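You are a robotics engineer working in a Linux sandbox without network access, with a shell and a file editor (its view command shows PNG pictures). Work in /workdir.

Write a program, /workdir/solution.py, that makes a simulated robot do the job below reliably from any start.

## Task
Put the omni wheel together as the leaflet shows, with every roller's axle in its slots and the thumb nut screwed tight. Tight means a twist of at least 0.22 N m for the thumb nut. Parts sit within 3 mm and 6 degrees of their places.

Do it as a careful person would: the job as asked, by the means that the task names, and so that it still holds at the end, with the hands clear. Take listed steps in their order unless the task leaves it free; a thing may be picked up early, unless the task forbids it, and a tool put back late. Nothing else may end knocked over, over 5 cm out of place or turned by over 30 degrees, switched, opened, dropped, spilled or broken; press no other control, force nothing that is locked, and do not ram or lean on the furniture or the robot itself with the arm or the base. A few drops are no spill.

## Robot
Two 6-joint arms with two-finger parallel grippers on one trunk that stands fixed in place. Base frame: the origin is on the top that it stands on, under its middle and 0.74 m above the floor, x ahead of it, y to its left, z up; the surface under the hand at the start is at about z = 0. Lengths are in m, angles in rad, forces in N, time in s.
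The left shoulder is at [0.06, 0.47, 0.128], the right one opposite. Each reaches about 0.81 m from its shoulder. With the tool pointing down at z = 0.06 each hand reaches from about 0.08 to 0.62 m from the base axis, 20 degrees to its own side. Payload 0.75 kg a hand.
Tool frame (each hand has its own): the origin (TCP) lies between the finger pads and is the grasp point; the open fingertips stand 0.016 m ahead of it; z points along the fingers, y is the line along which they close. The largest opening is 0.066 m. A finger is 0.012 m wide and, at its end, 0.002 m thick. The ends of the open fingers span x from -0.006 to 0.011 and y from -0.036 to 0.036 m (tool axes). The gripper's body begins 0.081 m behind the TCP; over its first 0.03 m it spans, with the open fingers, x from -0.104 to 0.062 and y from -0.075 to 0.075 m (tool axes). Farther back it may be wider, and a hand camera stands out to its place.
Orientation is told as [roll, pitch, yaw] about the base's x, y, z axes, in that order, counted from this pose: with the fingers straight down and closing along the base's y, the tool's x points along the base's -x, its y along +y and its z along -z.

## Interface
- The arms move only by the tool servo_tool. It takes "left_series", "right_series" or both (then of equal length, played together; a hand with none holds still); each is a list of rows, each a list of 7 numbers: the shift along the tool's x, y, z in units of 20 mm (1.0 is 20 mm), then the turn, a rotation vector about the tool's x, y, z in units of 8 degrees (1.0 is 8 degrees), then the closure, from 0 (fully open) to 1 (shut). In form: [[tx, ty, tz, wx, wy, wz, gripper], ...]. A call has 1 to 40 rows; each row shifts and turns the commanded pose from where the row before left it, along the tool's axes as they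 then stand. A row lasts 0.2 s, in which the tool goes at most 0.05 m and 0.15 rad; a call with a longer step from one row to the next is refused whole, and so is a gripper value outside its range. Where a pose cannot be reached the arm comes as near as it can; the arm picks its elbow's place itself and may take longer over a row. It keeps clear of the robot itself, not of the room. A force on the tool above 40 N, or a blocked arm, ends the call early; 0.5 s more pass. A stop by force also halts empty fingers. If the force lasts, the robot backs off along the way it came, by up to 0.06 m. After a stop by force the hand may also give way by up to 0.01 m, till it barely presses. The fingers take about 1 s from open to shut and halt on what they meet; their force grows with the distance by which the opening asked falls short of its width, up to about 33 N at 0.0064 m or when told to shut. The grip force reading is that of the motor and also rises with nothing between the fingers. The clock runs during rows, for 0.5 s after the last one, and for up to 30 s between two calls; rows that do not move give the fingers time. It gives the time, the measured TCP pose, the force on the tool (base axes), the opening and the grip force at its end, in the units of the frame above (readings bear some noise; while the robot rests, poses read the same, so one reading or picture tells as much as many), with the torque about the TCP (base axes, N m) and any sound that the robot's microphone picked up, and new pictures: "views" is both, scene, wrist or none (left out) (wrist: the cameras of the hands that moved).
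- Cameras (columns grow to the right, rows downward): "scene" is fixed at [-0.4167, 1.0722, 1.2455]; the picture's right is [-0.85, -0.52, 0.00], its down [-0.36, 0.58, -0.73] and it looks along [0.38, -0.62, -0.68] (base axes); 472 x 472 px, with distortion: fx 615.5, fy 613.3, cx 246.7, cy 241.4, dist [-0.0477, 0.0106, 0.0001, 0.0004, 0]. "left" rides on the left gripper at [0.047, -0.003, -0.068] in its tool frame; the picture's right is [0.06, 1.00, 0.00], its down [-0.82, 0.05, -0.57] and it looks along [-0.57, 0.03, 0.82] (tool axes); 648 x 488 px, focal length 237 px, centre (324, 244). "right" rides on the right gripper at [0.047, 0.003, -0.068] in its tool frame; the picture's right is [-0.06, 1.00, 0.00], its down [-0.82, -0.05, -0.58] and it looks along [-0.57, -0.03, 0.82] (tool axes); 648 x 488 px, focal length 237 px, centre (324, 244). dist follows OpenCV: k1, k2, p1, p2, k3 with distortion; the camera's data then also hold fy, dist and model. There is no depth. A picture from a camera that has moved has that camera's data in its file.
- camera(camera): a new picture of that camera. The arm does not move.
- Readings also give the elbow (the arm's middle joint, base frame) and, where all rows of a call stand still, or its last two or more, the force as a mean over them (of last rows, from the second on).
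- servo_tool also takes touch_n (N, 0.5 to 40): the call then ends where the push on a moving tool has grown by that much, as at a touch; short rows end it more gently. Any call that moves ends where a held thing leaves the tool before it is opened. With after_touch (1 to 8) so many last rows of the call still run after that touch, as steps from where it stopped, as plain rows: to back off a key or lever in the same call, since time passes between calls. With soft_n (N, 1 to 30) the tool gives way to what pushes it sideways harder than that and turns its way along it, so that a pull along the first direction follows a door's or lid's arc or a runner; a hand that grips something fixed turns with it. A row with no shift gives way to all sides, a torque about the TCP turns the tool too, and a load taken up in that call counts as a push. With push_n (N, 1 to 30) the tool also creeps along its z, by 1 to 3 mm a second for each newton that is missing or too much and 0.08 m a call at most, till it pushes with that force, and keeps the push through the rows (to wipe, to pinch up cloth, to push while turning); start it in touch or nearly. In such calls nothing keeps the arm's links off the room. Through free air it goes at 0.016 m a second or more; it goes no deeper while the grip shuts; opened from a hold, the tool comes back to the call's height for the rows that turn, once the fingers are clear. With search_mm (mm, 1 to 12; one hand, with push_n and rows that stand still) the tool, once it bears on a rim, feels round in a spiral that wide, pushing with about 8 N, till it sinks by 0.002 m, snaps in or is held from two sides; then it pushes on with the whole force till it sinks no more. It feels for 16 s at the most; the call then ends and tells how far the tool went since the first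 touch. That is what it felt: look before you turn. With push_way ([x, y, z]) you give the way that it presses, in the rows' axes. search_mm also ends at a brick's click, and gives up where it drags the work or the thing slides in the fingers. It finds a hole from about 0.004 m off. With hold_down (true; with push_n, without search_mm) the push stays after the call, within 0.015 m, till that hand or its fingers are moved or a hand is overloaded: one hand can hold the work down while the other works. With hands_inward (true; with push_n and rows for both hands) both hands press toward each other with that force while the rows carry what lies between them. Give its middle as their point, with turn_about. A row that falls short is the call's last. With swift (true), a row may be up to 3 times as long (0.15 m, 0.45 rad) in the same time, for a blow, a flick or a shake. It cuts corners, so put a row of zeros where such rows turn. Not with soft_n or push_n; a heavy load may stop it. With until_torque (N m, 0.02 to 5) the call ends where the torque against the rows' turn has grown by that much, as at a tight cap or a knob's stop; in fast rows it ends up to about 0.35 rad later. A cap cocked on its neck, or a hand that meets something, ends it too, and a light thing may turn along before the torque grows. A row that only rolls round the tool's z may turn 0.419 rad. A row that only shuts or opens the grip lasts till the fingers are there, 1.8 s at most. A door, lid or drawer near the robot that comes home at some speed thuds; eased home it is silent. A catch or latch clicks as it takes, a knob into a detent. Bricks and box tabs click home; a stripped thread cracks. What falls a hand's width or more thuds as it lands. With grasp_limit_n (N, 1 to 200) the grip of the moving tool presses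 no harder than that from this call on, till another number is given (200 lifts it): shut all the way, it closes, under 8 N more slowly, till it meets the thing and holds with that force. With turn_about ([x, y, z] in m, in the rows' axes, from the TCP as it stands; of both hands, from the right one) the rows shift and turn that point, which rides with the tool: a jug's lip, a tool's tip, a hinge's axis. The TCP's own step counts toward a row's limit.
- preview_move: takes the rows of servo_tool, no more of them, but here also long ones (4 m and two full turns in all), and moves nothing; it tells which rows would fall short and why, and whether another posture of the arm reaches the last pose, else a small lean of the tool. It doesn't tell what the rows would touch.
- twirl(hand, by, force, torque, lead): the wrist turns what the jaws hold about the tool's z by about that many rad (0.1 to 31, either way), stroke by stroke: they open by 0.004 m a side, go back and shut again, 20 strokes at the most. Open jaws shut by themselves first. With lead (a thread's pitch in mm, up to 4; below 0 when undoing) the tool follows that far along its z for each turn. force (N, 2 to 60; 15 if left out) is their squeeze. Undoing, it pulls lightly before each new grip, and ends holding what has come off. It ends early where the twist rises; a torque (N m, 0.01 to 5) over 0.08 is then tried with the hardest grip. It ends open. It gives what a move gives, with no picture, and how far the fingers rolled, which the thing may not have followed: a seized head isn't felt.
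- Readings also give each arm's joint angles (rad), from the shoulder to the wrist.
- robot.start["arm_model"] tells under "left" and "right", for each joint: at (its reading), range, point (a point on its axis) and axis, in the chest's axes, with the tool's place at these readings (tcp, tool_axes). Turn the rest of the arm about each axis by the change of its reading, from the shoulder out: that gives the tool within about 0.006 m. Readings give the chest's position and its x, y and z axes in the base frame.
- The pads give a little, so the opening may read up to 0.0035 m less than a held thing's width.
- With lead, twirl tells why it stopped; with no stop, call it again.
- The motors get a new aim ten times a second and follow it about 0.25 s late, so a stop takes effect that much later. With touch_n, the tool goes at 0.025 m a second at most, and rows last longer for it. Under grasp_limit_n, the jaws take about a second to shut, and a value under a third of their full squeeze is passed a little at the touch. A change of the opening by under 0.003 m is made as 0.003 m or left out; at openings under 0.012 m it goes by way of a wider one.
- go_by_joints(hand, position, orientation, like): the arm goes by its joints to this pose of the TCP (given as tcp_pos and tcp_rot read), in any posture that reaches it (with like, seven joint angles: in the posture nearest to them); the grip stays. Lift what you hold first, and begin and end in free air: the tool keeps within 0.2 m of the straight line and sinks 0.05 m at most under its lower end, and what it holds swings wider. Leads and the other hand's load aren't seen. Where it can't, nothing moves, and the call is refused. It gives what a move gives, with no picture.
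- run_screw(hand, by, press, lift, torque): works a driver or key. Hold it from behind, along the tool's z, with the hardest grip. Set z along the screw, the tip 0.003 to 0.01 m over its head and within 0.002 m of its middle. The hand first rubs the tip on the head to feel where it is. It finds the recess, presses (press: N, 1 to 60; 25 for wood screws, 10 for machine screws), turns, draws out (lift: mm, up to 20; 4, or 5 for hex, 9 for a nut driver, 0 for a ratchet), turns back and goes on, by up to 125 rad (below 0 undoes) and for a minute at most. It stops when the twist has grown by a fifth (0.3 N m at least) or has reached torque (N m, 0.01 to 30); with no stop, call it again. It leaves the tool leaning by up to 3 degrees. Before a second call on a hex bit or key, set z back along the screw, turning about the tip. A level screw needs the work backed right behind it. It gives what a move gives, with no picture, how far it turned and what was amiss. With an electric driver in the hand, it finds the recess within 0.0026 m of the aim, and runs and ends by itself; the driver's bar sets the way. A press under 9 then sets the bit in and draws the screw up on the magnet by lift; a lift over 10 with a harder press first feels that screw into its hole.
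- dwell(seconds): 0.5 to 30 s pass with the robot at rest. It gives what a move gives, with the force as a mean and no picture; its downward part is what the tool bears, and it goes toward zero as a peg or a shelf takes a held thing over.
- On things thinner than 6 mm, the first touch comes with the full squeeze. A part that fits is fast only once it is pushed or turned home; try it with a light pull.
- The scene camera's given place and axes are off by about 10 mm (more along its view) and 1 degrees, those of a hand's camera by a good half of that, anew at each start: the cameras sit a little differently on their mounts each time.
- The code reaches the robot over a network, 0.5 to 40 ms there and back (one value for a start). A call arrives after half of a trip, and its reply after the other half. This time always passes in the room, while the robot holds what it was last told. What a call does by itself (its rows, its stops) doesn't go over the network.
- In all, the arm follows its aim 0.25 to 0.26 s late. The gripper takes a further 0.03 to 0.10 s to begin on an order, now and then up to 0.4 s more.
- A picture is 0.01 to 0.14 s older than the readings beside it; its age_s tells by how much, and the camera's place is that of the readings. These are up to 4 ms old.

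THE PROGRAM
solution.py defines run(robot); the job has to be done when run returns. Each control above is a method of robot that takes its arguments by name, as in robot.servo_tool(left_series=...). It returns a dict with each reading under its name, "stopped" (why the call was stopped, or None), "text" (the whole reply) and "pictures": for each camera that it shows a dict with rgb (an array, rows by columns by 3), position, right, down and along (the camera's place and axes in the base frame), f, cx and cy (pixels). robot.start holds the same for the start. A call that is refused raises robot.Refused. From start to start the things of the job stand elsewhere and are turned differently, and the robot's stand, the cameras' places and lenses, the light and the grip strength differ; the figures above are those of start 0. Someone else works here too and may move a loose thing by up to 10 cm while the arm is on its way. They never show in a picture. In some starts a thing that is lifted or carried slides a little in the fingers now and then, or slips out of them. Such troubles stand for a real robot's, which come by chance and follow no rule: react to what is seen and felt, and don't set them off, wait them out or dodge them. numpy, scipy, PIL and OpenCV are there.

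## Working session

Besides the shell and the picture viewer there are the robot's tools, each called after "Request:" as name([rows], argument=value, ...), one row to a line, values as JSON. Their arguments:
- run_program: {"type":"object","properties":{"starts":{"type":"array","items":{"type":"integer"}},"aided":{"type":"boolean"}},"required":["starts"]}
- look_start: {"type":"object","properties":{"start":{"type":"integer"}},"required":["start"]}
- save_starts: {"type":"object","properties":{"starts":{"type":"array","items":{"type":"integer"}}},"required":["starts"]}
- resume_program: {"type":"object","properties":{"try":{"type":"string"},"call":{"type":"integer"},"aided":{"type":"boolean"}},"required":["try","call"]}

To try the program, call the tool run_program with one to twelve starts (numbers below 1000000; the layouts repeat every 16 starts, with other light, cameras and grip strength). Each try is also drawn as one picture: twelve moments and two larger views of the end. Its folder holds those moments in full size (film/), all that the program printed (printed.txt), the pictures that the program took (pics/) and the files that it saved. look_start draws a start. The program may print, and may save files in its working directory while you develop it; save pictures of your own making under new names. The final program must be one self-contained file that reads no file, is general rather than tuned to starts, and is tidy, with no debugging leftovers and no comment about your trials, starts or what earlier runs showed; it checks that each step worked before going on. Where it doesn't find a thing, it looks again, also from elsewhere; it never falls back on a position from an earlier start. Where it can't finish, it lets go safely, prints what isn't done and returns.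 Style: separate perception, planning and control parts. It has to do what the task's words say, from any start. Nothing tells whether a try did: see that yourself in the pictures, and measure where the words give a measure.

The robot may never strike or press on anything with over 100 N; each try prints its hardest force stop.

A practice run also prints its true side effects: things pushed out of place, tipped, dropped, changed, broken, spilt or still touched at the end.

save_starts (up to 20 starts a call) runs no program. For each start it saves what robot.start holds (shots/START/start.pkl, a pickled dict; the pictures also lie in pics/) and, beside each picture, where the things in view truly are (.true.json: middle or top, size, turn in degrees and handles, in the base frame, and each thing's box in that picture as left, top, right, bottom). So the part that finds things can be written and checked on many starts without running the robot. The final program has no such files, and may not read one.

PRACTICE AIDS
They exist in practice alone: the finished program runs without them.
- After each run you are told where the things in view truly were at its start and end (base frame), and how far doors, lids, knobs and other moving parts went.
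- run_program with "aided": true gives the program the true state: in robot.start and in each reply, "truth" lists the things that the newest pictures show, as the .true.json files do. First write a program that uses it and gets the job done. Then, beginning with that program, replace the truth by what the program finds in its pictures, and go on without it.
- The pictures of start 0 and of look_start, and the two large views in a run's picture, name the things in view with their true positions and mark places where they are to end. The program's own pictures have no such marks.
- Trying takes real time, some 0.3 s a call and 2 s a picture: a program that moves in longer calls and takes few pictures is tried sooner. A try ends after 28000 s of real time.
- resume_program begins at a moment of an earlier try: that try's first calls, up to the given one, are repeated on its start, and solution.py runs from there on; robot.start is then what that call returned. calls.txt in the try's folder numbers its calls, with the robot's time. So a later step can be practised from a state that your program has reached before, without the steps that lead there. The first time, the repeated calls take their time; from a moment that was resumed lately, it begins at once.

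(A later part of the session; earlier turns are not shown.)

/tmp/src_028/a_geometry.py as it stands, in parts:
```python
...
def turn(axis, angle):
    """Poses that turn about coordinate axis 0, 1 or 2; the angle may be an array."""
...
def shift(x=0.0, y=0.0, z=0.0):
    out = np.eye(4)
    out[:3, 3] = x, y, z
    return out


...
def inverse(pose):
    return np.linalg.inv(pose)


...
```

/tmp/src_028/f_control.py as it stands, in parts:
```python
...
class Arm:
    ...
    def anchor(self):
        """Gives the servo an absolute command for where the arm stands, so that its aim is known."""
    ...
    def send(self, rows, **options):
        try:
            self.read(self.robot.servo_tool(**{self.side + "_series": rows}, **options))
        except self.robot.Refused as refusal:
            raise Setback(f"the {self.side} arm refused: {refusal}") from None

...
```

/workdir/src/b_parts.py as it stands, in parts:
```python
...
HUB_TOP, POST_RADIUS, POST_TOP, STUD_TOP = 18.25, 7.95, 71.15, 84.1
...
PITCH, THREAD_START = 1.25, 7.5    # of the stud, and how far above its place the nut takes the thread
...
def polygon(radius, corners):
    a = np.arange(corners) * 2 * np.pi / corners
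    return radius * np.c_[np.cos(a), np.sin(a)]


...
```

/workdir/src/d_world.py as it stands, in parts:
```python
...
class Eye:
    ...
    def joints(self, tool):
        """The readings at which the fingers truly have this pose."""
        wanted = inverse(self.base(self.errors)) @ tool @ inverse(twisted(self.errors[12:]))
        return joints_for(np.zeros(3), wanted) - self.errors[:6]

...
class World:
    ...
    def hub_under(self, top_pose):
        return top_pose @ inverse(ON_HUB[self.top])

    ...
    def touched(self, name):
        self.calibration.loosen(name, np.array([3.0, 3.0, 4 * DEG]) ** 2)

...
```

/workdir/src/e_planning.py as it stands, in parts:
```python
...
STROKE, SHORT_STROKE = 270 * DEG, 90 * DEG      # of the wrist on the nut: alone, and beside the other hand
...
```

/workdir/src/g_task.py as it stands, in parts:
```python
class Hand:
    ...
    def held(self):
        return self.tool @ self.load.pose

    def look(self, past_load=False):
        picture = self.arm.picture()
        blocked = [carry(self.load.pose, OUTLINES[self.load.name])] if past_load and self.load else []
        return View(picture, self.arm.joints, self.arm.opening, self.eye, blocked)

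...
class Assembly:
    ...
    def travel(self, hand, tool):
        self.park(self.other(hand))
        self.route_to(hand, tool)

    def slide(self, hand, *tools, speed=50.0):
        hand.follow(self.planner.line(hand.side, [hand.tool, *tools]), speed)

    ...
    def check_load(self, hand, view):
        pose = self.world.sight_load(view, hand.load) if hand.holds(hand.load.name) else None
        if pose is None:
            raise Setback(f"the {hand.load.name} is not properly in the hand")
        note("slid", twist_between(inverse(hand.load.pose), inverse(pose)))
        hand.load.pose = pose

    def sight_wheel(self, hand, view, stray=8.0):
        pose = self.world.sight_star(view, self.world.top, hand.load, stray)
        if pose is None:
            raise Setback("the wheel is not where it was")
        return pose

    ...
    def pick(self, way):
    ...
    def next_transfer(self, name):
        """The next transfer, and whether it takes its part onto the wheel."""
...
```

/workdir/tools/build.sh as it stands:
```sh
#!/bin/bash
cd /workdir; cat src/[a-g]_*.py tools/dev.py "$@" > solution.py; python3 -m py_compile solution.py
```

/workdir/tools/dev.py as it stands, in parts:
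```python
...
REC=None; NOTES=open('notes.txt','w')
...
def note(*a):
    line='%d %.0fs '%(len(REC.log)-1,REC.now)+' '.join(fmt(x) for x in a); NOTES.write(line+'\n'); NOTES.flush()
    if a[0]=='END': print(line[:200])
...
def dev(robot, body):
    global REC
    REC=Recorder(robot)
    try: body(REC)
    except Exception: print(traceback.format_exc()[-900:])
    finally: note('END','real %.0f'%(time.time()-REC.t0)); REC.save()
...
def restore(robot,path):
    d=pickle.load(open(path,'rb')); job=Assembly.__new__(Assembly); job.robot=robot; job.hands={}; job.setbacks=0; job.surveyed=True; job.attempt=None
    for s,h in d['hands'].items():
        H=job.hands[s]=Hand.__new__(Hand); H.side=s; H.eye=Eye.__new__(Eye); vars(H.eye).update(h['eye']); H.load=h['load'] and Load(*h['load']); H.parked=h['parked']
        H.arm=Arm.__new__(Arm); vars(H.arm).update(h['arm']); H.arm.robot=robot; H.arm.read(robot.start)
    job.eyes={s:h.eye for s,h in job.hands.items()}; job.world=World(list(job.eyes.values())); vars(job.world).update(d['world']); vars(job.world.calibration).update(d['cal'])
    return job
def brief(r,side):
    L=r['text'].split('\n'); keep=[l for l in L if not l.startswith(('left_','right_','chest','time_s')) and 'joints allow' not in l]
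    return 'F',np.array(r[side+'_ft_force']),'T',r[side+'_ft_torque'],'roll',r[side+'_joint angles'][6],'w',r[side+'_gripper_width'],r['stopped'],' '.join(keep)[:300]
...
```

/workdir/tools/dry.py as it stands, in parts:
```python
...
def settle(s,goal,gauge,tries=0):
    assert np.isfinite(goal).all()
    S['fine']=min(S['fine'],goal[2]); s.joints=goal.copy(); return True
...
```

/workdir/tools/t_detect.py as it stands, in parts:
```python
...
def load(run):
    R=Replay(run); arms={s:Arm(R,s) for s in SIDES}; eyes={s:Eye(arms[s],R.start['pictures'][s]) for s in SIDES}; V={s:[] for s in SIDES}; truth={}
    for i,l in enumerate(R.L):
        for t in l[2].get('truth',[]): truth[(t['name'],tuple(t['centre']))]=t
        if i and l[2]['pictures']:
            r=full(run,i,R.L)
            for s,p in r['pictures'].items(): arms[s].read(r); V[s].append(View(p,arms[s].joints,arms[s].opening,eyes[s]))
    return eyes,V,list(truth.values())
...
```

Request:
run_program(starts=[0,1,2,5,6,11,12,15,4], aided=true)

```text
start 0: the program ran to its end; ended at 1186 s after 572 calls; force stops 0; side effects: none; picture: runs/029_start0/film.png
truly, at the start (base frame, m): wheel hub middle [0.317, -0.014, 0.042], turned -173.0 degrees; blue hub plate middle [0.287, 0.349, 0.021], turned 148.0 degrees; black hub plate middle [0.08, -0.213, 0.012], turned -62.0 degrees; roller middle [0.214, 0.187, 0.021], turned 4.0 degrees; roller middle [0.272, 0.191, 0.021], turned 4.0 degrees; roller middle [0.329, 0.194, 0.021], turned 4.0 degrees; roller middle [0.388, 0.198, 0.021], turned -176.0 degrees; roller middle [0.446, 0.201, 0.021], turned -176.0 degrees; roller middle [0.215, -0.169, 0.021], turned 2.0 degrees; roller middle [0.273, -0.167, 0.021], turned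 2.0 degrees; roller middle [0.331, -0.164, 0.021], turned 2.0 degrees; roller middle [0.39, -0.162, 0.021], turned -178.0 degrees; roller middle [0.448, -0.16, 0.021], turned -178.0 degrees; thumb nut middle [0.32, -0.253, 0.007], turned -168.0 degrees; roller holder middle [0.33, 0.194, 0.011], turned -86.0 degrees; roller holder middle [0.331, -0.164, 0.011], turned -88.0 degrees
truly, at the end (base frame, m): wheel hub middle [0.319, -0.007, 0.042], turned -179.0 degrees; blue hub plate middle [0.318, -0.007, 0.039], turned 110.0 degrees; black hub plate middle [0.317, -0.007, 0.06], turned 1.0 degrees; roller middle [0.3, 0.042, 0.015], turned -71.0 degrees; roller middle [0.332, 0.043, 0.045], turned 73.0 degrees; roller middle [0.275, 0.023, 0.045], turned -34.0 degrees; roller middle [0.37, -0.005, 0.045], turned -179.0 degrees; roller middle [0.302, -0.057, 0.015], turned 73.0 degrees; roller middle [0.265, -0.008, 0.015], turned 1.0 degrees; roller middle [0.277, -0.038, 0.045], turned 38.0 degrees; roller middle [0.361, -0.037, 0.015], turned 145.0 degrees; roller middle [0.335, -0.056, 0.045], turned 109.0 degrees; thumb nut middle [0.318, -0.007, 0.079], turned 82.0 degrees; roller holder middle [0.33, 0.194, 0.011], turned -86.0 degrees; roller holder middle [0.331, -0.165, 0.011], turned -88.0 degrees
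layout 0
Setback: dropped on purpose
The wheel is assembled and its nut is tight.
572 1186s END real 2746

start 1: the program ran to its end; ended at 1303 s after 585 calls; force stops 0; side effects: none; picture: runs/029_start1/film.png
truly, at the start (base frame, m): wheel hub middle [0.32, 0.077, 0.042], turned 59.0 degrees; blue hub plate middle [0.337, 0.41, 0.021], turned 142.0 degrees; black hub plate middle [0.253, -0.268, 0.012], turned -87.0 degrees; roller middle [0.262, 0.245, 0.021], turned 3.0 degrees; roller middle [0.32, 0.248, 0.021], turned 3.0 degrees; roller middle [0.378, 0.251, 0.021], turned -177.0 degrees; roller middle [0.436, 0.254, 0.021], turned -177.0 degrees; roller middle [0.152, -0.1, 0.021], turned 2.0 degrees; roller middle [0.21, -0.098, 0.021], turned 2.0 degrees; roller middle [0.268, -0.096, 0.021], turned 2.0 degrees; roller middle [0.327, -0.094, 0.021], turned -178.0 degrees; roller middle [0.385, -0.091, 0.021], turned -178.0 degrees; thumb nut middle [0.461, -0.178, 0.007], turned -178.0 degrees; roller holder middle [0.32, 0.248, 0.011], turned -87.0 degrees; roller holder middle [0.268, -0.096, 0.011], turned -88.0 degrees; wheel leaflet middle [0.607, 0.034, 0.133], turned -91.0 degrees
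truly, at the end (base frame, m): wheel hub middle [0.33, 0.067, 0.042], turned 46.0 degrees; blue hub plate middle [0.331, 0.068, 0.039], turned 46.0 degrees; black hub plate middle [0.331, 0.069, 0.06], turned -62.0 degrees; roller middle [0.339, 0.119, 0.045], turned -98.0 degrees; roller middle [0.285, 0.09, 0.045], turned -26.0 degrees; roller middle [0.378, 0.045, 0.015], turned -26.0 degrees; roller middle [0.368, 0.105, 0.015], turned -134.0 degrees; roller middle [0.307, 0.114, 0.015], turned 118.0 degrees; roller middle [0.383, 0.076, 0.045], turned 10.0 degrees; roller middle [0.324, 0.016, 0.015], turned 82.0 degrees; roller middle [0.295, 0.03, 0.045], turned 45.0 degrees; roller middle [0.355, 0.021, 0.045], turned 118.0 degrees; thumb nut middle [0.331, 0.068, 0.079], turned -3.0 degrees; roller holder middle [0.319, 0.249, 0.011], turned -87.0 degrees; roller holder middle [0.27, -0.096, 0.011], turned -88.0 degrees
layout 1
Setback: dropped on purpose
The wheel is assembled and its nut is tight.
585 1303s END real 3063

start 2: the program ran to its end; ended at 1227 s after 611 calls; force stops 0; side effects: none; picture: runs/029_start2/film.png
truly, at the start (base frame, m): wheel hub middle [0.289, 0.062, 0.042], turned 135.0 degrees; blue hub plate middle [0.313, 0.443, 0.021], turned -11.0 degrees; black hub plate middle [0.525, -0.273, 0.012], turned -2.0 degrees; roller middle [0.182, 0.255, 0.021], turned -3.0 degrees; roller middle [0.24, 0.252, 0.021], turned -3.0 degrees; roller middle [0.297, 0.249, 0.021], turned -3.0 degrees; roller middle [0.356, 0.245, 0.021], turned 177.0 degrees; roller middle [0.414, 0.242, 0.021], turned 177.0 degrees; roller middle [0.187, -0.119, 0.021], turned -5.0 degrees; roller middle [0.245, -0.124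, 0.021], turned -5.0 degrees; roller middle [0.303, -0.129, 0.021], turned -5.0 degrees; roller middle [0.361, -0.134, 0.021], turned 175.0 degrees; roller middle [0.419, -0.14, 0.021], turned 175.0 degrees; thumb nut middle [0.499, -0.141, 0.007], turned 8.0 degrees; roller holder middle [0.303, -0.129, 0.011], turned -95.0 degrees; roller holder middle [0.298, 0.249, 0.011], turned -93.0 degrees
truly, at the end (base frame, m): wheel hub middle [0.299, 0.055, 0.042], turned 119.0 degrees; blue hub plate middle [0.299, 0.056, 0.039], turned -97.0 degrees; black hub plate middle [0.299, 0.055, 0.06], turned 83.0 degrees; roller middle [0.345, 0.034, 0.015], turned 154.0 degrees; roller middle [0.305, 0.107, 0.045], turned -97.0 degrees; roller middle [0.35, 0.065, 0.045], turned 11.0 degrees; roller middle [0.273, 0.101, 0.015], turned -61.0 degrees; roller middle [0.334, 0.094, 0.015], turned -133.0 degrees; roller middle [0.292, 0.005, 0.015], turned 82.0 degrees; roller middle [0.323, 0.011, 0.045], turned -61.0 degrees; roller middle [0.247, 0.046, 0.015], turned 11.0 degrees; roller middle [0.263, 0.018, 0.045], turned 47.0 degrees; roller middle [0.252, 0.078, 0.045], turned -25.0 degrees; thumb nut middle [0.298, 0.056, 0.079], turned 123.0 degrees; roller holder middle [0.296, 0.25, 0.011], turned -94.0 degrees; roller holder middle [0.303, -0.129, 0.011], turned -95.0 degrees
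layout 2
Setback: the left arm was stopped: stopped in row 8 (left hand): the held thing left the tool; the commanded pose is now the measured one
Setback: dropped on purpose
Setback: the nut is not where it was
The wheel is assembled and its nut is tight.
611 1227s END real 2742

start 5: the program ran to its end; ended at 1265 s after 643 calls; force stops 0; side effects: none; picture: runs/029_start5/film.png
truly, at the start (base frame, m): wheel hub middle [0.324, 0.035, 0.042], turned 171.0 degrees; blue hub plate middle [0.234, 0.404, 0.021], turned 28.0 degrees; black hub plate middle [0.37, -0.349, 0.012], turned -61.0 degrees; roller middle [0.211, 0.187, 0.021], turned 9.0 degrees; roller middle [0.268, 0.196, 0.021], turned 9.0 degrees; roller middle [0.326, 0.205, 0.021], turned 9.0 degrees; roller middle [0.384, 0.214, 0.021], turned -171.0 degrees; roller middle [0.441, 0.224, 0.021], turned -171.0 degrees; roller middle [0.226, -0.117, 0.021], turned -1.0 degrees; roller middle [0.284, -0.118, 0.021], turned -1.0 degrees; roller middle [0.342, -0.119, 0.021], turned -1.0 degrees; roller middle [0.4, -0.12, 0.021], turned 179.0 degrees; roller middle [0.458, -0.121, 0.021], turned 179.0 degrees; thumb nut middle [0.071, -0.094, 0.007], turned -46.0 degrees; roller holder middle [0.342, -0.119, 0.011], turned -91.0 degrees; roller holder middle [0.326, 0.205, 0.011], turned -81.0 degrees
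truly, at the end (base frame, m): wheel hub middle [0.186, 0.023, 0.042], turned 151.0 degrees; blue hub plate middle [0.185, 0.023, 0.039], turned 78.0 degrees; black hub plate middle [0.184, 0.024, 0.06], turned -31.0 degrees; roller middle [0.164, 0.07, 0.045], turned 114.0 degrees; roller middle [0.195, 0.074, 0.015], turned -101.0 degrees; roller middle [0.236, 0.029, 0.015], turned 6.0 degrees; roller middle [0.224, 0.057, 0.045], turned -138.0 degrees; roller middle [0.146, -0.012, 0.015], turned 43.0 degrees; roller middle [0.23, -0.003, 0.045], turned -30.0 degrees; roller middle [0.174, -0.028, 0.045], turned 78.0 degrees; roller middle [0.206, -0.024, 0.015], turned 115.0 degrees; roller middle [0.133, 0.018, 0.045], turned -174.0 degrees; thumb nut middle [0.185, 0.023, 0.079], turned 89.0 degrees; roller holder middle [0.326, 0.205, 0.011], turned -81.0 degrees; roller holder middle [0.341, -0.119, 0.011], turned -91.0 degrees
layout 5
Setback: dropped on purpose
Setback: dropped on purpose
Setback: the nut does not take the thread
The wheel is assembled and its nut is tight.
643 1265s END real 2871

start 6: the program ran to its end; ended at 2041 s after 940 calls; force stops 0; side effects: none; picture: runs/029_start6/film.png
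truly, at the start (base frame, m): wheel hub middle [0.137, 0.072, 0.042], turned -88.0 degrees; blue hub plate middle [0.35, 0.397, 0.021], turned 43.0 degrees; black hub plate middle [0.021, -0.294, 0.012], turned 11.0 degrees; roller middle [0.121, 0.242, 0.021], turned -2.0 degrees; roller middle [0.179, 0.239, 0.021], turned -2.0 degrees; roller middle [0.237, 0.237, 0.021], turned -2.0 degrees; roller middle [0.296, 0.234, 0.021], turned 178.0 degrees; roller middle [0.354, 0.232, 0.021], turned 178.0 degrees; roller middle [0.101, -0.135, 0.021], turned 14.0 degrees; roller middle [0.157, -0.121, 0.021], turned 14.0 degrees; roller middle [0.213, -0.107, 0.021], turned 14.0 degrees; roller middle [0.27, -0.093, 0.021], turned -166.0 degrees; roller middle [0.327, -0.079, 0.021], turned -166.0 degrees; thumb nut middle [0.313, -0.001, 0.007], turned 174.0 degrees; wheel leaflet middle [0.489, 0.02, 0.133], turned -89.0 degrees; roller holder middle [0.214, -0.107, 0.011], turned -76.0 degrees
truly, at the end (base frame, m): wheel hub middle [0.246, 0.068, 0.042], turned -86.0 degrees; blue hub plate middle [0.246, 0.066, 0.039], turned -13.0 degrees; black hub plate middle [0.248, 0.066, 0.06], turned 168.0 degrees; roller middle [0.274, 0.11, 0.015], turned -122.0 degrees; roller middle [0.242, 0.118, 0.045], turned -85.0 degrees; roller middle [0.213, 0.106, 0.015], turned -50.0 degrees; roller middle [0.297, 0.054, 0.015], turned 166.0 degrees; roller middle [0.294, 0.087, 0.045], turned -157.0 degrees; roller middle [0.196, 0.078, 0.045], turned -13.0 degrees; roller middle [0.22, 0.022, 0.045], turned 58.0 degrees; roller middle [0.281, 0.028, 0.045], turned -49.0 degrees; roller middle [0.198, 0.047, 0.015], turned 22.0 degrees; roller middle [0.25, 0.014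, 0.015], turned 95.0 degrees; thumb nut middle [0.246, 0.066, 0.079], turned 66.0 degrees; roller holder middle [0.235, 0.239, 0.011], turned -92.0 degrees; roller holder middle [0.214, -0.107, 0.011], turned -76.0 degrees
layout 6
Setback: dropped on purpose
Setback: the fingers do not get down to the nut
Setback: the next part (nut) is not to be seen
Setback: the next part (nut) is not to be seen
Setback: the next part (nut) is not to be seen
Setback: the next part (nut) is not to be seen
Setback: the next part (nut) is not to be seen
Setback: the next part (nut) is not to be seen
Setback: the next part (nut) is not to be seen
Setback: the left arm was stopped: stopped in row 11 (left hand): the held thing left the tool; the commanded pose is now the measured one
The wheel is assembled and its nut is tight.
940 2041s END real 4307

start 11: the program ran to its end; ended at 1318 s after 636 calls; force stops 0; side effects: none; picture: runs/029_start11/film.png
truly, at the start (base frame, m): wheel hub middle [0.16, 0.025, 0.042], turned -74.0 degrees; blue hub plate middle [0.399, 0.337, 0.021], turned 133.0 degrees; black hub plate middle [0.25, -0.303, 0.012], turned -167.0 degrees; roller middle [0.198, 0.161, 0.021], turned 1.0 degrees; roller middle [0.256, 0.162, 0.021], turned 1.0 degrees; roller middle [0.314, 0.163, 0.021], turned 1.0 degrees; roller middle [0.372, 0.163, 0.021], turned -179.0 degrees; roller middle [0.43, 0.164, 0.021], turned -179.0 degrees; roller middle [0.223, -0.125, 0.021], turned -10.0 degrees; roller middle [0.28, -0.135, 0.021], turned -10.0 degrees; roller middle [0.337, -0.145, 0.021], turned -10.0 degrees; roller middle [0.395, -0.156, 0.021], turned 170.0 degrees; roller middle [0.452, -0.166, 0.021], turned 170.0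 degrees; thumb nut middle [0.125, -0.134, 0.007], turned -148.0 degrees; roller holder middle [0.314, 0.163, 0.011], turned -89.0 degrees; roller holder middle [0.337, -0.145, 0.011], turned -100.0 degrees
truly, at the end (base frame, m): wheel hub middle [0.22, 0.013, 0.042], turned -73.0 degrees; blue hub plate middle [0.22, 0.012, 0.039], turned 72.0 degrees; black hub plate middle [0.222, 0.012, 0.06], turned -180.0 degrees; roller middle [0.178, 0.043, 0.015], turned -36.0 degrees; roller middle [0.262, 0.042, 0.045], turned -144.0 degrees; roller middle [0.204, 0.061, 0.045], turned 108.0 degrees; roller middle [0.262, -0.019, 0.045], turned 144.0 degrees; roller middle [0.177, -0.018, 0.015], turned 35.0 degrees; roller middle [0.235, -0.038, 0.015], turned 107.0 degrees; roller middle [0.168, 0.012, 0.045], turned 0.0 degrees; roller middle [0.204, -0.037, 0.045], turned 72.0 degrees; thumb nut middle [0.22, 0.012, 0.079], turned -67.0 degrees; roller holder middle [0.311, 0.165, 0.011], turned -90.0 degrees; roller holder middle [0.334, -0.147, 0.011], turned -100.0 degrees
layout 11
Setback: dropped on purpose
Setback: dropped on purpose
Setback: the nut does not take the thread
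The wheel is assembled and its nut is tight.
636 1318s END real 2862

start 12: the program ran to its end; ended at 944 s after 452 calls; force stops 0; side effects: none; picture: runs/029_start12/film.png
truly, at the start (base frame, m): wheel hub middle [0.191, -0.004, 0.042], turned 116.0 degrees; blue hub plate middle [0.454, 0.311, 0.021], turned 7.0 degrees; black hub plate middle [0.151, -0.301, 0.012], turned 91.0 degrees; roller middle [0.132, 0.163, 0.021], turned -7.0 degrees; roller middle [0.189, 0.156, 0.021], turned -7.0 degrees; roller middle [0.247, 0.149, 0.021], turned -7.0 degrees; roller middle [0.305, 0.143, 0.021], turned 173.0 degrees; roller middle [0.363, 0.136, 0.021], turned 173.0 degrees; roller middle [0.219, -0.164, 0.021], turned 4.0 degrees; roller middle [0.277, -0.16, 0.021], turned 4.0 degrees; roller middle [0.335, -0.156, 0.021], turned 4.0 degrees; roller middle [0.394, -0.152, 0.021], turned -176.0 degrees; roller middle [0.451, -0.148, 0.021], turned -176.0 degrees; thumb nut middle [0.431, -0.066, 0.007], turned 34.0 degrees; roller holder middle [0.247, 0.149, 0.011], turned -97.0 degrees; roller holder middle [0.335, -0.156, 0.011], turned -86.0 degrees
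truly, at the end (base frame, m): wheel hub middle [0.188, -0.001, 0.042], turned 107.0 degrees; blue hub plate middle [0.188, 0.001, 0.039], turned -36.0 degrees; black hub plate middle [0.186, 0.001, 0.06], turned 0.0 degrees; roller middle [0.23, 0.031, 0.015], turned -144.0 degrees; roller middle [0.204, 0.05, 0.045], turned 71.0 degrees; roller middle [0.172, 0.05, 0.015], turned -72.0 degrees; roller middle [0.24, 0.001, 0.045], turned 180.0 degrees; roller middle [0.146, 0.031, 0.045], turned 144.0 degrees; roller middle [0.136, 0.001, 0.015], turned -1.0 degrees; roller middle [0.23, -0.03, 0.015], turned 144.0 degrees; roller middle [0.203, -0.048, 0.045], turned 108.0 degrees; roller middle [0.146, -0.03, 0.045], turned -144.0 degrees; thumb nut middle [0.188, 0.001, 0.079], turned 67.0 degrees; roller holder middle [0.336, -0.156, 0.011], turned -86.0 degrees; roller holder middle [0.245, 0.153, 0.011], turned -97.0 degrees
layout 12
Setback: dropped on purpose
The wheel is assembled and its nut is tight.
452 944s END real 2071

start 15: the program ran to its end; ended at 1402 s after 675 calls; force stops 0; side effects: none; picture: runs/029_start15/film.png
truly, at the start (base frame, m): wheel hub middle [0.34, -0.027, 0.042], turned -104.0 degrees; blue hub plate middle [0.252, 0.342, 0.021], turned 9.0 degrees; black hub plate middle [0.15, -0.295, 0.012], turned 87.0 degrees; roller middle [0.146, 0.146, 0.021], turned -5.0 degrees; roller middle [0.204, 0.141, 0.021], turned -5.0 degrees; roller middle [0.261, 0.136, 0.021], turned -5.0 degrees; roller middle [0.32, 0.131, 0.021], turned 175.0 degrees; roller middle [0.378, 0.126, 0.021], turned 175.0 degrees; roller middle [0.204, -0.161, 0.021], turned 1.0 degrees; roller middle [0.262,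 -0.16, 0.021], turned 1.0 degrees; roller middle [0.32, -0.159, 0.021], turned 1.0 degrees; roller middle [0.379, -0.158, 0.021], turned -179.0 degrees; roller middle [0.437, -0.157, 0.021], turned -179.0 degrees; thumb nut middle [0.201, -0.042, 0.007], turned 20.0 degrees; roller holder middle [0.262, 0.136, 0.011], turned -95.0 degrees; roller holder middle [0.32, -0.159, 0.011], turned -89.0 degrees
truly, at the end (base frame, m): wheel hub middle [0.345, -0.019, 0.042], turned -124.0 degrees; blue hub plate middle [0.344, -0.02, 0.039], turned -124.0 degrees; black hub plate middle [0.343, -0.02, 0.06], turned -16.0 degrees; roller middle [0.373, 0.023, 0.045], turned 56.0 degrees; roller middle [0.312, 0.021, 0.045], turned -52.0 degrees; roller middle [0.343, 0.032, 0.015], turned -88.0 degrees; roller middle [0.395, -0.034, 0.045], turned 164.0 degrees; roller middle [0.393, -0.002, 0.015], turned -160.0 degrees; roller middle [0.315, -0.063, 0.015], turned 56.0 degrees; roller middle [0.296, -0.038, 0.045], turned 20.0 degrees; roller middle [0.294, -0.006, 0.015], turned -16.0 degrees; roller middle [0.376, -0.061, 0.015], turned 128.0 degrees; roller middle [0.346, -0.072, 0.045], turned 92.0 degrees; thumb nut middle [0.344, -0.02, 0.079], turned -85.0 degrees; roller holder middle [0.32, -0.159, 0.011], turned -89.0 degrees; roller holder middle [0.263, 0.137, 0.011], turned -95.0 degrees
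layout 15
Setback: dropped on purpose
Setback: the nut does not take the thread
Setback: the nut sits askew in the fingers
The wheel is assembled and its nut is tight.
675 1402s END real 3165

start 4: the program ran to its end; ended at 1048 s after 525 calls; force stops 0; side effects: none; picture: runs/029_start4/film.png
truly, at the start (base frame, m): wheel hub middle [0.387, 0.028, 0.042], turned -165.0 degrees; blue hub plate middle [0.199, 0.014, 0.021], turned 120.0 degrees; black hub plate middle [0.096, -0.278, 0.012], turned -162.0 degrees; roller middle [0.171, 0.18, 0.021], turned -4.0 degrees; roller middle [0.229, 0.176, 0.021], turned -4.0 degrees; roller middle [0.287, 0.172, 0.021], turned -4.0 degrees; roller middle [0.345, 0.169, 0.021], turned 176.0 degrees; roller middle [0.403, 0.165, 0.021], turned 176.0 degrees; roller middle [0.212, -0.16, 0.021], turned 0.0 degrees; roller middle [0.27, -0.16, 0.021], turned 0.0 degrees; roller middle [0.328, -0.16, 0.021], turned 0.0 degrees; roller middle [0.386, -0.16, 0.021], turned 180.0 degrees; roller middle [0.444, -0.16, 0.021], turned 180.0 degrees; thumb nut middle [0.387, -0.087, 0.007], turned 177.0 degrees; roller holder middle [0.328, -0.16, 0.011], turned -90.0 degrees; roller holder middle [0.287, 0.172, 0.011], turned -94.0 degrees
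truly, at the end (base frame, m): wheel hub middle [0.112, -0.099, 0.042], turned -66.0 degrees; blue hub plate middle [0.112, -0.1, 0.039], turned 151.0 degrees; black hub plate middle [0.113, -0.102, 0.06], turned 115.0 degrees; roller middle [0.164, -0.094, 0.015], turned 6.0 degrees; roller middle [0.123, -0.049, 0.015], turned -101.0 degrees; roller middle [0.09, -0.054, 0.045], turned -65.0 degrees; roller middle [0.15, -0.065, 0.045], turned -137.0 degrees; roller middle [0.158, -0.125, 0.045], turned 151.0 degrees; roller middle [0.103, -0.151, 0.045], turned -101.0 degrees; roller middle [0.067, -0.075, 0.015], turned 151.0 degrees; roller middle [0.061, -0.107, 0.045], turned 7.0 degrees; roller middle [0.134, -0.147, 0.015], turned 114.0 degrees; thumb nut middle [0.113, -0.1, 0.079], turned 32.0 degrees; roller holder middle [0.288, 0.173, 0.011], turned -94.0 degrees; roller holder middle [0.328, -0.16, 0.011], turned -90.0 degrees
layout 4
The wheel is assembled and its nut is tight.
525 1048s END real 2554
```

```bash
cd /workdir; for k in 5 11 15; do echo == $k; awk '/next nut/{p=1} p' runs/029_start$k/notes.txt | grep -v "s roller  \|s star \|s nut  \|s fallen nut\|twist\|started nut" | head -34 | cut -c1-230; done
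```

```text
== 5
422 823s next nut right 1.12 True
430 836s pick nut [ 0.5 -0.4  0.1]deg [-0.1  0.1  0.3]
433 844s DROP nut half [ 139.2 -108.8  107.4]
435 846s SETBACK dropped on purpose
453 885s survey [] set()
453 885s fallen parts {}
453 885s next nut right 0.56 True
458 898s pick nut [ 0.3  0.3 -0. ]deg [-0.7 -0.   0.7]
463 913s load nut 0.79/57
463 913s slid [ 0.  -0.6  0.2]deg [0.  0.8 0.2]
463 913s nut in hand [-0.4  0.1 19. ] 0.57
472 924s over [-0.3 -0.3 15.2]
473 927s down [-1.5 -2.2 13.2]
474 933s stroke [-5.9 -1.7 12.8] F [ 5.1 13.6 14.1] T [-0.57, 0.24, 0.03] roll 2.35 w 0.03 None 
475 933s SETBACK the nut does not take the thread
493 974s survey [] set()
493 974s fallen parts {}
496 988s load nut 0.82/59
496 988s slid [0.1 0.2 0.3]deg [0.1 0.  0.1]
496 988s nut in hand [-0.6  0.1 18.9] 0.45
500 993s over [-0.  -0.3 14.7]
501 996s down [ 0.2 -0.   8. ]
502 1002s stroke [ 0.3 -1.2  6.7] F [ -3.7 -10.7   2.1] T [0.41, -0.24, 0.09] roll 2.34 w 0.03 None 
506 1006s gap 7.06 25.51 24.49 [('wheel', [0.183, 0.008, 0.042], 169.0, 0), ('thumb', [0.181, 0.008, 0.086], -130.0, 0)]
511 1015s at nut [-0.1 -0.1 -0.2]deg [-0.2 -0.8 -0.5]
514 1024s stroke F [ 2.5  8.3 11.1] T [-0.52, 0.05, 0.01] roll 2.35 w 0.03 None 
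517 1026s gap 6.14 -2.95 22.76 [('wheel', [0.183, 0.01, 0.042], 167.0, 0), ('thumb', [0.181, 0.01, 0.085], -40.0, 0)]
521 1035s at nut [-0.1 -0.  -0.3]deg [-0.2 -0.2  0.7]
524 1043s stroke F [ 1.1  6.2 12.6] T [-0.6, 0.17, 0.07] roll 2.35 w 0.03 None 
527 1046s gap 5.22 0.60 19.09 [('wheel', [0.183, 0.012, 0.042], 164.0, 0), ('thumb', [0.182, 0.013, 0.084], 50.0, 0)]
532 1056s at nut [-0.3 -0.   0.1]deg [ 0.3 -0.2 -0. ]
535 1063s stroke F [-0.7  1.8  4.3] T [-0.09, -0.03, 0.06] roll 2.37 w 0.03 None 
538 1066s gap 4.20 4.50 16.05 [('wheel', [0.184, 0.015, 0.042], 161.0, 0), ('thumb', [0.183, 0.016, 0.083], 140.0, 0)]
543 1076s at nut [-0.1 -0.  -0.3]deg [-0.  -0.1  0.6]
== 11
457 963s next nut right 0.49 True
460 974s pick nut [-0.1  0.1  0. ]deg [-0.3  0.6 -0.6]
464 986s load nut 0.73/55
464 986s slid [ 0.9 -1.7  1.3]deg [-0.  -0.2  0.3]
464 986s nut in hand [-0.5  0.2 20.8] 2.08
473 997s over [ 0.3  0.1 15.3]
474 1000s down [ 0.2 -1.4 13.3]
475 1006s stroke [-2.  -2.3 13. ] F [ 0.3 -3.   0.8] T [0.26, -0.2, -0.01] roll 2.35 w 0.03 None 
476 1006s SETBACK the nut does not take the thread
494 1046s survey [] set()
494 1046s fallen parts {}
497 1059s load nut 0.69/51
497 1059s slid [0.2 1.4 0.4]deg [-0.   0.   0.3]
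497 1059s nut in hand [-1.   0.2 20.5] 1.54
503 1067s over [ 0.1 -0.  14. ]
504 1070s down [-0.3  0.1  8.9]
505 1075s stroke [ 0.2 -2.1  6.1] F [ 4.   9.9 16. ] T [-0.44, 0.08, 0.09] roll 2.34 w 0.03 None 
509 1079s gap 7.38 -1.74 16.28 [('wheel', [0.218, 0.003, 0.042], -56.0, 0), ('thumb', [0.218, 0.001, 0.086], 74.0, 0)]
513 1087s at nut [-0.1  0.1 -0.2]deg [ 0.1 -0.5  0.7]
516 1093s stroke F [-1.9 -7.6  1.5] T [0.28, -0.1, 0.05] roll 2.34 w 0.03 None 
519 1096s gap 6.40 1.79 13.01 [('wheel', [0.218, 0.005, 0.042], -59.0, 0), ('thumb', [0.219, 0.004, 0.085], 164.0, 0)]
524 1105s at nut [-0.3 -0.2  0.1]deg [-0.3 -0.1  0.2]
527 1113s stroke F [ 4.3  9.1 13.6] T [-0.4, 0.17, 0.09] roll 2.33 w 0.03 None 
530 1116s gap 5.46 4.29 11.04 [('wheel', [0.218, 0.007, 0.042], -61.0, 0), ('thumb', [0.219, 0.005, 0.084], -105.0, 0)]
532 1122s at nut [-0.1 -0.1 -0. ]deg [-0.2 -0.4  0.6]
535 1130s stroke F [-1.9 -3.7  6.5] T [0.05, -0.24, 0.11] roll 2.32 w 0.03 None 
538 1133s gap 4.54 5.61 10.03 [('wheel', [0.218, 0.008, 0.042], -62.0, 0), ('thumb', [0.219, 0.006, 0.083], -15.0, 0)]
541 1140s at nut [-0.1  0.1  0. ]deg [ 0.4  0.4 -0.8]
544 1146s stroke F [-0.8 -0.1  9.1] T [-0.13, -0.1, 0.08] roll 2.32 w 0.03 None 
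547 1149s gap 3.58 10.16 7.00 [('wheel', [0.218, 0.01, 0.042], -66.0, 0), ('thumb', [0.219, 0.009, 0.082], 76.0, 0)]
553 1159s at nut [-0.1  0.1 -0. ]deg [-0.1  0.   0.8]
556 1166s stroke F [ 4.9  9.9 13.6] T [-0.42, 0.26, 0.06] roll 2.29 w 0.03 None 
559 1168s gap 2.63 12.04 5.34 [('wheel', [0.219, 0.011, 0.042], -67.0, 0), ('thumb', [0.219, 0.01, 0.081], 167.0, 0)]
565 1179s at nut [-0.   0.1 -0.1]deg [0.1 0.1 0.8]
== 15
447 938s next nut right 0.79 True
453 955s pick nut [ 0.1  0.6 -0.4]deg [ 0.  -0.7  0.2]
457 966s load nut 0.75/56
457 966s slid [-1.1 -0.5 -1.4]deg [-0.3  0.7  0.1]
457 966s nut in hand [-0.3 -0.3 20.5] 0.79
463 974s over [-0.4  0.3 14.7]
464 977s down [-1.7 -1.4 12.9]
465 982s stroke [-6.  -1.1 12.2] F [-1.4 -3.5  2.3] T [0.29, -0.25, 0.03] roll 2.33 w 0.03 None 
466 983s SETBACK the nut does not take the thread
484 1024s survey [] set()
484 1024s fallen parts {}
487 1036s load nut 0.88/70
487 1036s slid [ 0.4 -6.2  0.6]deg [ 4.1  0.2 -3.9]
487 1036s nut in hand [-1.8 -0.3 24.7] 5.92
487 1036s SETBACK the nut sits askew in the fingers
506 1085s survey [] set()
506 1085s fallen parts {}
508 1094s load nut 0.76/61
513 1102s next nut right 1.56 True
520 1119s pick nut [-0.1  0.4 -0.6]deg [ 0.3 -0.1 -0.1]
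524 1128s load nut 0.81/61
524 1128s slid [-0.2 -1.1  0.2]deg [0.2 0.1 0.6]
524 1128s nut in hand [-0.8 -0.1 20.3] 1.05
533 1138s over [-0.2  0.2 14.4]
534 1142s down [-0.5  0.2  8.2]
535 1147s stroke [-0.1 -1.1  6.9] F [ -9.3 -14.8  -3.2] T [0.49, -0.26, 0.05] roll 2.35 w 0.03 None 
539 1150s gap 7.42 3.17 -32.88 [('wheel', [0.34, -0.026, 0.042], -105.0, 0), ('thumb', [0.34, -0.027, 0.086], 60.0, 0)]
546 1162s at nut [-0.1  0.1 -0.2]deg [ 0.9  0.2 -0.1]
549 1171s stroke F [-4.  -6.2  1. ] T [0.39, -0.16, 0.07] roll 2.34 w 0.03 None 
552 1174s gap 6.45 10.39 -39.14 [('wheel', [0.342, -0.023, 0.042], -111.0, 0), ('thumb', [0.342, -0.024, 0.085], 151.0, 0)]
555 1182s at nut [ 0.2  0.1 -0.1]deg [ 0.3 -0.7 -0.3]
558 1190s stroke F [ 3.4  6.2 14.6] T [-0.36, 0.31, 0.1] roll 2.32 w 0.03 None 
561 1193s gap 5.62 14.19 -42.30 [('wheel', [0.343, -0.02, 0.042], -114.0, 0), ('thumb', [0.343, -0.022, 0.084], -118.0, 0)]
564 1200s at nut [-0.1 -0.2 -0.1]deg [ 0.2 -0.3  0.8]
```

```bash
cd /workdir; for r in runs/02[5689]*; do awk -v r=$r '/s nut in hand/{h=$0} /s over /{o=$0} /s down /{sub(/.*hand/,"",h); sub(/.*over/,"",o); d=$0; sub(/.*down/,"",d); print r,$1,h,"|",o,"|",d}' $r/notes.txt; done | sed 's/runs\///'
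```

```text
025_start0 336  [-2.4 -0.3 21.3] 18.56 |  [ 0.4  0.3 14.9] |  [-1.5 -0.4 12.5]
025_start1 399  [-0.7  0.2 20.7] 0.54 |  [ 0.8  0.2 12.4] |  [ 1.1  0.1 12.5]
025_start10 402  [-3.9 -0.6 21.2] 21.27 |  [ 0.3  0.1 14.1] |  [-0.4 -1.2 12.5]
025_start14 450  [-1.8 -0.1 21. ] 15.36 |  [ 0.8  0.9 14.6] |  [-0.8 -2.  13.7]
025_start4 381  [-0.7  0.  21. ] 0.87 |  [-0.3  1.  17. ] |  [ 0.4  0.8 12.6]
025_start6 416  [-1.3 -0.  19.5] 0.10 |  [-0.   0.1 14.2] |  [-0.2  0.2  8.2]
026_start11 359  [-1.6  0.1 22.5] 1.91 |  [ 0.6  0.7 14.5] |  [-0.8 -0.6  8.6]
026_start15 443  [ 1.1 -0.2 24.1] 5.21 |  [-1.  -0.3 15.4] |  [-0.1 -0.3  8.2]
026_start5 415  [ 0.1  0.1 19.2] 0.09 |  [ 0.  -0.5 14.8] |  [-0.5 -1.3 13.1]
028_start10 325  [-1.9 -0.1 20.5] 0.94 |  [-0.7  0.6 13.7] |  [-0.6  0.2  7.7]
028_start13 426  [-1.2 -0.1 19.9] 0.89 |  [-0.2  0.8 13.6] |  [0.5 0.9 8. ]
028_start14 359  [ 0.2  0.2 21.7] 0.73 |  [ 0.   0.6 14.2] |  [-0.4  0.3  8.1]
028_start3 346  [-0.4  0.2 19.9] 1.32 |  [ 0.2  0.3 13.1] |  [-0.3  0.1  7.9]
028_start7 394  [-0.7  0.  20.2] 0.78 |  [ 0.1 -0.  15.1] |  [0.3 0.7 8.4]
028_start8 368  [-1.1 -0.1 18.8] 0.83 |  [-0.2 -0.7 14.6] |  [ 0.3 -0.3  7.9]
028_start9 411  [ 0.5 -0.  20.9] 0.50 |  [-1.2 -1.6 14.4] |  [-2.7 -1.5 11.5]
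029_start0 426  [-0.8 -0.1 19.7] 0.30 |  [-0.4  0.3 14. ] |  [-0.3 -0.6  7.8]
029_start1 440  [-0.8  0.  20.6] 0.45 |  [-0.2 -0.3 15.6] |  [-0.5 -0.1  7.9]
029_start11 474  [-0.5  0.2 20.8] 2.08 |  [ 0.3  0.1 15.3] |  [ 0.2 -1.4 13.3]
029_start11 504  [-1.   0.2 20.5] 1.54 |  [ 0.1 -0.  14. ] |  [-0.3  0.1  8.9]
029_start12 345  [-0.1 -0.1 22.2] 1.64 |  [-0.3  0.1 14.2] |  [-0.7  0.6  8.3]
029_start15 464  [-0.3 -0.3 20.5] 0.79 |  [-0.4  0.3 14.7] |  [-1.7 -1.4 12.9]
029_start15 534  [-0.8 -0.1 20.3] 1.05 |  [-0.2  0.2 14.4] |  [-0.5  0.2  8.2]
029_start2 459  [ 0.3  0.1 18.3] 1.07 |  [-0.3 -0.4 15. ] |  [-0.4 -0.3 10.8]
029_start4 376  [ 0.5  0.1 19.5] 1.00 |  [ 0.1  0.3 15.7] |  [-0.5  0.1 10.4]
029_start5 473  [-0.4  0.1 19. ] 0.57 |  [-0.3 -0.3 15.2] |  [-1.5 -2.2 13.2]
029_start5 501  [-0.6  0.1 18.9] 0.45 |  [-0.  -0.3 14.7] |  [ 0.2 -0.   8. ]
029_start6 788  [-0.7  0.1 20. ] 0.70 |  [ 0.3  0.2 14.5] |  [0.2 0.5 8. ]
```

```bash
cd /workdir; awk '/next nut/{p=1} p' runs/029_start6/notes.txt | grep -v "s roller  \|s star \|s nut  \|s fallen nut\|twist\|started nut\|s stroke\|s at nut\|s gap" | head -70 | cut -c1-200; for k in 0 1 2 4 5 6 11 12 15; do echo -n "$k: "; grep "s twist" runs/029_start$k/notes.txt | awk '{printf "%s ", $5}' | rev | cut -d' ' -f1-9 | rev; done
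```

```text
387 718s next nut left 0.81 True
394 738s pick nut [ 0.1 -0.7 -0. ]deg [-0.9 -0.3  0.6]
397 746s DROP nut off30 [226.9 103.7  89.2]
399 748s SETBACK dropped on purpose
418 793s survey ['nut'] set()
436 840s survey ['nut'] set()
436 840s fallen parts {'nut': array([[  0.8,   0.2,  -0.6, 224.8],
       [  0.2,   0.8,   0.5, 100.1],
       [  0.6,  -0.5,   0.6,  62.8],
       [  0. ,   0. ,   0. ,   1. ]])}
439 858s rescue nut left 1.95 [224.9  99.6  63.7] 54.50
447 870s pick nut [ 0.6  2.7 -0.6]deg [ 4.7  1.7 -5.9]
447 870s SETBACK the fingers do not get down to the nut
467 922s survey ['nut'] set()
485 968s survey ['nut'] set()
485 968s fallen parts {}
485 968s SETBACK the next part (nut) is not to be seen
503 1013s survey ['nut'] set()
521 1059s survey ['nut'] set()
521 1059s fallen parts {}
521 1059s SETBACK the next part (nut) is not to be seen
539 1106s survey ['nut'] set()
557 1152s survey ['nut'] set()
557 1152s fallen parts {}
557 1152s SETBACK the next part (nut) is not to be seen
575 1197s survey ['nut'] set()
593 1245s survey ['nut'] set()
593 1245s fallen parts {}
593 1245s SETBACK the next part (nut) is not to be seen
611 1292s survey ['nut'] set()
629 1340s survey ['nut'] set()
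629 1340s fallen parts {}
629 1340s SETBACK the next part (nut) is not to be seen
647 1389s survey ['nut'] set()
665 1437s survey ['nut'] set()
665 1437s fallen parts {}
665 1437s SETBACK the next part (nut) is not to be seen
683 1487s survey ['nut'] set()
701 1535s survey ['nut'] set()
701 1535s fallen parts {}
701 1535s SETBACK the next part (nut) is not to be seen
719 1584s survey ['nut'] set()
737 1633s survey ['nut'] set()
737 1633s fallen parts {'nut': array([[  0.8,  -0. ,  -0.6, 226.4],
       [  0.4,   0.7,   0.5,  97.8],
       [  0.4,  -0.7,   0.6,  62.4],
       [  0. ,   0. ,   0. ,   1. ]])}
740 1655s rescue nut left 2.36 [226.5  96.9  63.8] 55.52
748 1667s pick nut [-1.2  4.  -2.9]deg [2.7 1.8 0.5]
753 1684s SETBACK the left arm was stopped: stopped in row 11 (left hand): the held thing left the tool; the commanded pose is now the measured one
773 1729s survey [] set()
773 1729s fallen parts {}
773 1729s next nut left 0.83 True
779 1744s pick nut [0.2 0.3 0.1]deg [ 0.2 -0.2  0.7]
783 1758s load nut 0.81/61
783 1758s slid [ 0.3 -0.6  0.6]deg [0.3 0.3 0.3]
783 1758s nut in hand [-0.7  0.1 20. ] 0.70
787 1763s over [ 0.3  0.2 14.5]
788 1766s down [0.2 0.5 8. ]
856 1898s brace [  2.8 385.   -2.4  16.5] 0.53 19.38 [ 15.  60. -90.]
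861 1906s friction 0.03
868 1925s brace at [ 3.4 -3.2 -0.2]
869 1929s braced [ 4.9  1.4 -1.3] F [-0.1 -4.2 15.2] T [-0.04, 0.04, -0.03] roll -0.64 w 0.00 None 
940 2041s END real 4307
0: 1: 2: 4: 5: 6: 11: 12: 15: bash: rev: command not found
bash: rev: command not found
bash: rev: command not found
bash: rev: command not found
bash: rev: command not found
bash: rev: command not found
bash: rev: command not found
bash: rev: command not found
bash: rev: command not found
bash: rev: command not found
bash: rev: command not found
bash: rev: command not found
bash: rev: command not found
bash: rev: command not found
bash: rev: command not found
bash: rev: command not found
bash: rev: command not found
bash: rev: command not found
```

```bash
cd /workdir; ls runs/029_start5/state_4*; cat > tools/p_stud.py <<'E'
STATE='/workdir/runs/029_start5/state_453.pkl'
def body(robot):
    job=restore(robot,STATE); world=job.world
    way,_=job.next_transfer('nut'); hand=job.pick(way); target=way.target
    manner = inverse(world.wheel) @ target
    manner = manner @ turn(2, hand.eye.joints(target @ inverse(hand.load.pose))[5] + STROKE / 2)
    tip=STUD_TOP-POST_TOP
    for err in [(0,0),(1.2,0),(0,-1.2),(-1.4,1.4),(0,2.2)]:
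      for mode in ('settle','search'):
        def tool(up,x=0,y=0): return shift(err[0]+x,err[1]+y,up) @ wheel @ manner @ inverse(hand.load.pose)
        def off(): return (hand.held[:3,3]-(wheel@manner)[:3,3])
        wheel=world.wheel; job.travel(hand,tool(tip+8)); view=hand.look(); job.check_load(hand,view); wheel=world.hub_under(job.sight_wheel(hand,view)); world.touched('black')
        job.slide(hand,tool(tip+2),speed=10.); hand.settle(tool(tip+2),wheel,(.5,.5,1)); out=[mode,err,'over',off()]; t=REC.now
        if mode=='settle':
            for x,y in [(0,0),*polygon(1.2,5)]:
                hand.settle(tool(tip-2.5,x,y),wheel,(.4,.4,.8),tries=4); out.append(off())
                if off()[2]<tip-1.3: break
        else:
            job.slide(hand,tool(THREAD_START+1),speed=8.); out.append(off())
            if off()[2]>tip-1.3:
                hand.arm.send([[0]*6+[1.]]*5,push_n=3,search_mm=3); out+=[off(),brief(hand.arm.reply,hand.side)[-1]]; hand.arm.anchor()
        note('TRIAL',*out,'%.0f s'%(REC.now-t))
        job.slide(hand,shift(z=tip+8-off()[2])@hand.tool,speed=15.)
def run(robot): dev(robot,body)
E
tools/build.sh tools/p_stud.py; for k in 0 1 2 4 5 6 11 12 15; do echo -n "$k: "; grep "s twist" runs/029_start$k/notes.txt | tail -7 | awk '{printf "%s ", $5}'; echo; done
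```

```text
runs/029_start5/state_422.pkl
runs/029_start5/state_453.pkl
runs/029_start5/state_493.pkl
0: 0.01 0.05 0.15 0.20 0.19 0.28 0.35 
1: 0.09 0.07 0.05 0.16 0.25 0.32 0.33 
2: 0.05 0.11 0.24 0.24 0.25 0.31 0.34 
4: -0.01 -0.00 0.11 0.17 0.19 0.31 0.34 
5: 0.01 0.05 0.14 0.23 0.26 0.29 0.36 
6: 0.05 0.17 0.26 0.27 0.28 0.33 0.31 
11: 0.04 0.09 0.20 0.27 0.23 0.28 0.41 
12: 0.05 0.10 0.28 0.25 0.32 0.38 
15: 0.29 0.22 0.21 0.24 0.06 0.35 0.36 
```

Request:
resume_program(try="029_start5", call=453, aided=true)

```text
start 5: the program ran to its end; ended at 1119 s after 147 calls; force stops 0; side effects: omni nut is still touched; picture: runs/030_start5/film.png
truly, at the start (base frame, m): wheel hub middle [0.324, 0.035, 0.042], turned 171.0 degrees; blue hub plate middle [0.234, 0.404, 0.021], turned 28.0 degrees; black hub plate middle [0.37, -0.349, 0.012], turned -61.0 degrees; roller middle [0.211, 0.187, 0.021], turned 9.0 degrees; roller middle [0.268, 0.196, 0.021], turned 9.0 degrees; roller middle [0.326, 0.205, 0.021], turned 9.0 degrees; roller middle [0.384, 0.214, 0.021], turned -171.0 degrees; roller middle [0.441, 0.224, 0.021], turned -171.0 degrees; roller middle [0.226, -0.117, 0.021], turned -1.0 degrees; roller middle [0.284, -0.118, 0.021], turned -1.0 degrees; roller middle [0.342, -0.119, 0.021], turned -1.0 degrees; roller middle [0.4, -0.12, 0.021], turned 179.0 degrees; roller middle [0.458, -0.121, 0.021], turned 179.0 degrees; thumb nut middle [0.071, -0.094, 0.007], turned -46.0 degrees; roller holder middle [0.342, -0.119, 0.011], turned -91.0 degrees; roller holder middle [0.326, 0.205, 0.011], turned -81.0 degrees
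truly, at the end (base frame, m): wheel hub middle [0.181, -0.001, 0.042], turned 171.0 degrees; blue hub plate middle [0.18, -0.001, 0.039], turned 98.0 degrees; black hub plate middle [0.178, -0.001, 0.06], turned -10.0 degrees; roller middle [0.144, 0.036, 0.045], turned 134.0 degrees; roller middle [0.172, 0.05, 0.015], turned -81.0 degrees; roller middle [0.226, 0.022, 0.015], turned 27.0 degrees; roller middle [0.129, 0.007, 0.015], turned -9.0 degrees; roller middle [0.204, 0.044, 0.045], turned -117.0 degrees; roller middle [0.156, -0.047, 0.015], turned 63.0 degrees; roller middle [0.231, -0.01, 0.045], turned -10.0 degrees; roller middle [0.188, -0.053, 0.045], turned 99.0 degrees; roller middle [0.217, -0.038, 0.015], turned 135.0 degrees; roller middle [0.134, -0.024, 0.045], turned -154.0 degrees; thumb nut middle [0.181, 0.001, 0.098], turned 141.0 degrees; roller holder middle [0.341, -0.119, 0.011], turned -91.0 degrees; roller holder middle [0.326, 0.205, 0.011], turned -81.0 degrees
147 1119s END real 601
```

```bash
cd /workdir; grep "TRIAL\|slid" runs/030_start5/notes.txt | cut -c1-330
```

```text
12 914s slid [ 0.  -0.1 -0.9]deg [-0.1 -0.7  0.7]
21 924s TRIAL settle (0, 0) over [ 0.  -0.4 14.4] [ 0.2 -0.3  8.2] 4 s
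24 930s slid [-0.6 -0.9  0.3]deg [ 0.2 -0.1 -0.1]
31 948s TRIAL search (0, 0) over [-0.1  0.2 15.2] [ 1.1  2.6 13. ] [-0.5 -2.   7.8] the right tool went since the first touch: [-0.0013, -0.0049, -0.0051] stopped in row 5 (right hand): it sank and bears again, or is held from two sides; the commanded pose is now the measured one 11 s
34 954s slid [ 0.8 -0.   0.9]deg [-0.1  0.1  0.3]
42 963s TRIAL settle (1.2, 0) over [ 1.3 -0.2 15.8] [ 1.1 -0.6 10.9] 1 s
45 969s slid [-0.3 -0.3 -0.4]deg [ 0.  -0.1 -0. ]
52 979s TRIAL search (1.2, 0) over [ 1.4  0.3 14.9] [ 0.5 -0.4  8.3] 3 s
55 985s slid [ 0.1 -0.8  0.3]deg [0.1 0.  0. ]
64 996s TRIAL settle (0, -1.2) over [ 0.2 -1.1 14.8] [-0.2 -1.   8.3] 4 s
67 1002s slid [ 0.2 -0.9 -0.5]deg [ 0.2  0.  -0. ]
73 1012s TRIAL search (0, -1.2) over [ 0.1 -0.6 15.8] [ 0.1 -0.6  8.2] 3 s
76 1018s slid [ 0.5 -0.7 -0.1]deg [ 0.1  0.1 -0. ]
103 1045s TRIAL settle (-1.4, 1.4) over [-1.2  1.2 14.7] [-1.7  1.3 13. ] [-1.2  1.8 13.3] [-0.9  2.3 13. ] [-1.3  2.3 12.3] [-3.  -0.4 12.3] [-2.4  0.9 12.2] 23 s
106 1051s slid [ 0.4 -0.6  0.1]deg [0.1 0.1 0.7]
114 1074s TRIAL search (-1.4, 1.4) over [-1.3  1.7 14.2] [-1.1  1.8 13.1] [ 0.2 -1.6  6.9] the right tool went since the first touch: [0.0006, -0.0041, -0.0062] stopped in row 5 (right hand): it sank and bears again, or is held from two sides; the commanded pose is now the measured one 16 s
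117 1080s slid [1.7 1.7 0.2]deg [-0.2  0.2  1.3]
137 1101s TRIAL settle (0, 2.2) over [ 0.4  1.9 14.1] [-0.1  2.4 12.6] [ 0.5  2.8 12.4] [ 2.3  3.5 11. ] 11 s
140 1107s slid [-1.2 10.6  0.8]deg [-1.3 -0.2  1.3]
146 1116s TRIAL search (0, 2.2) over [ 0.3  2.1 14.8] [ 1.7  3.3 11.6] 3 s
```

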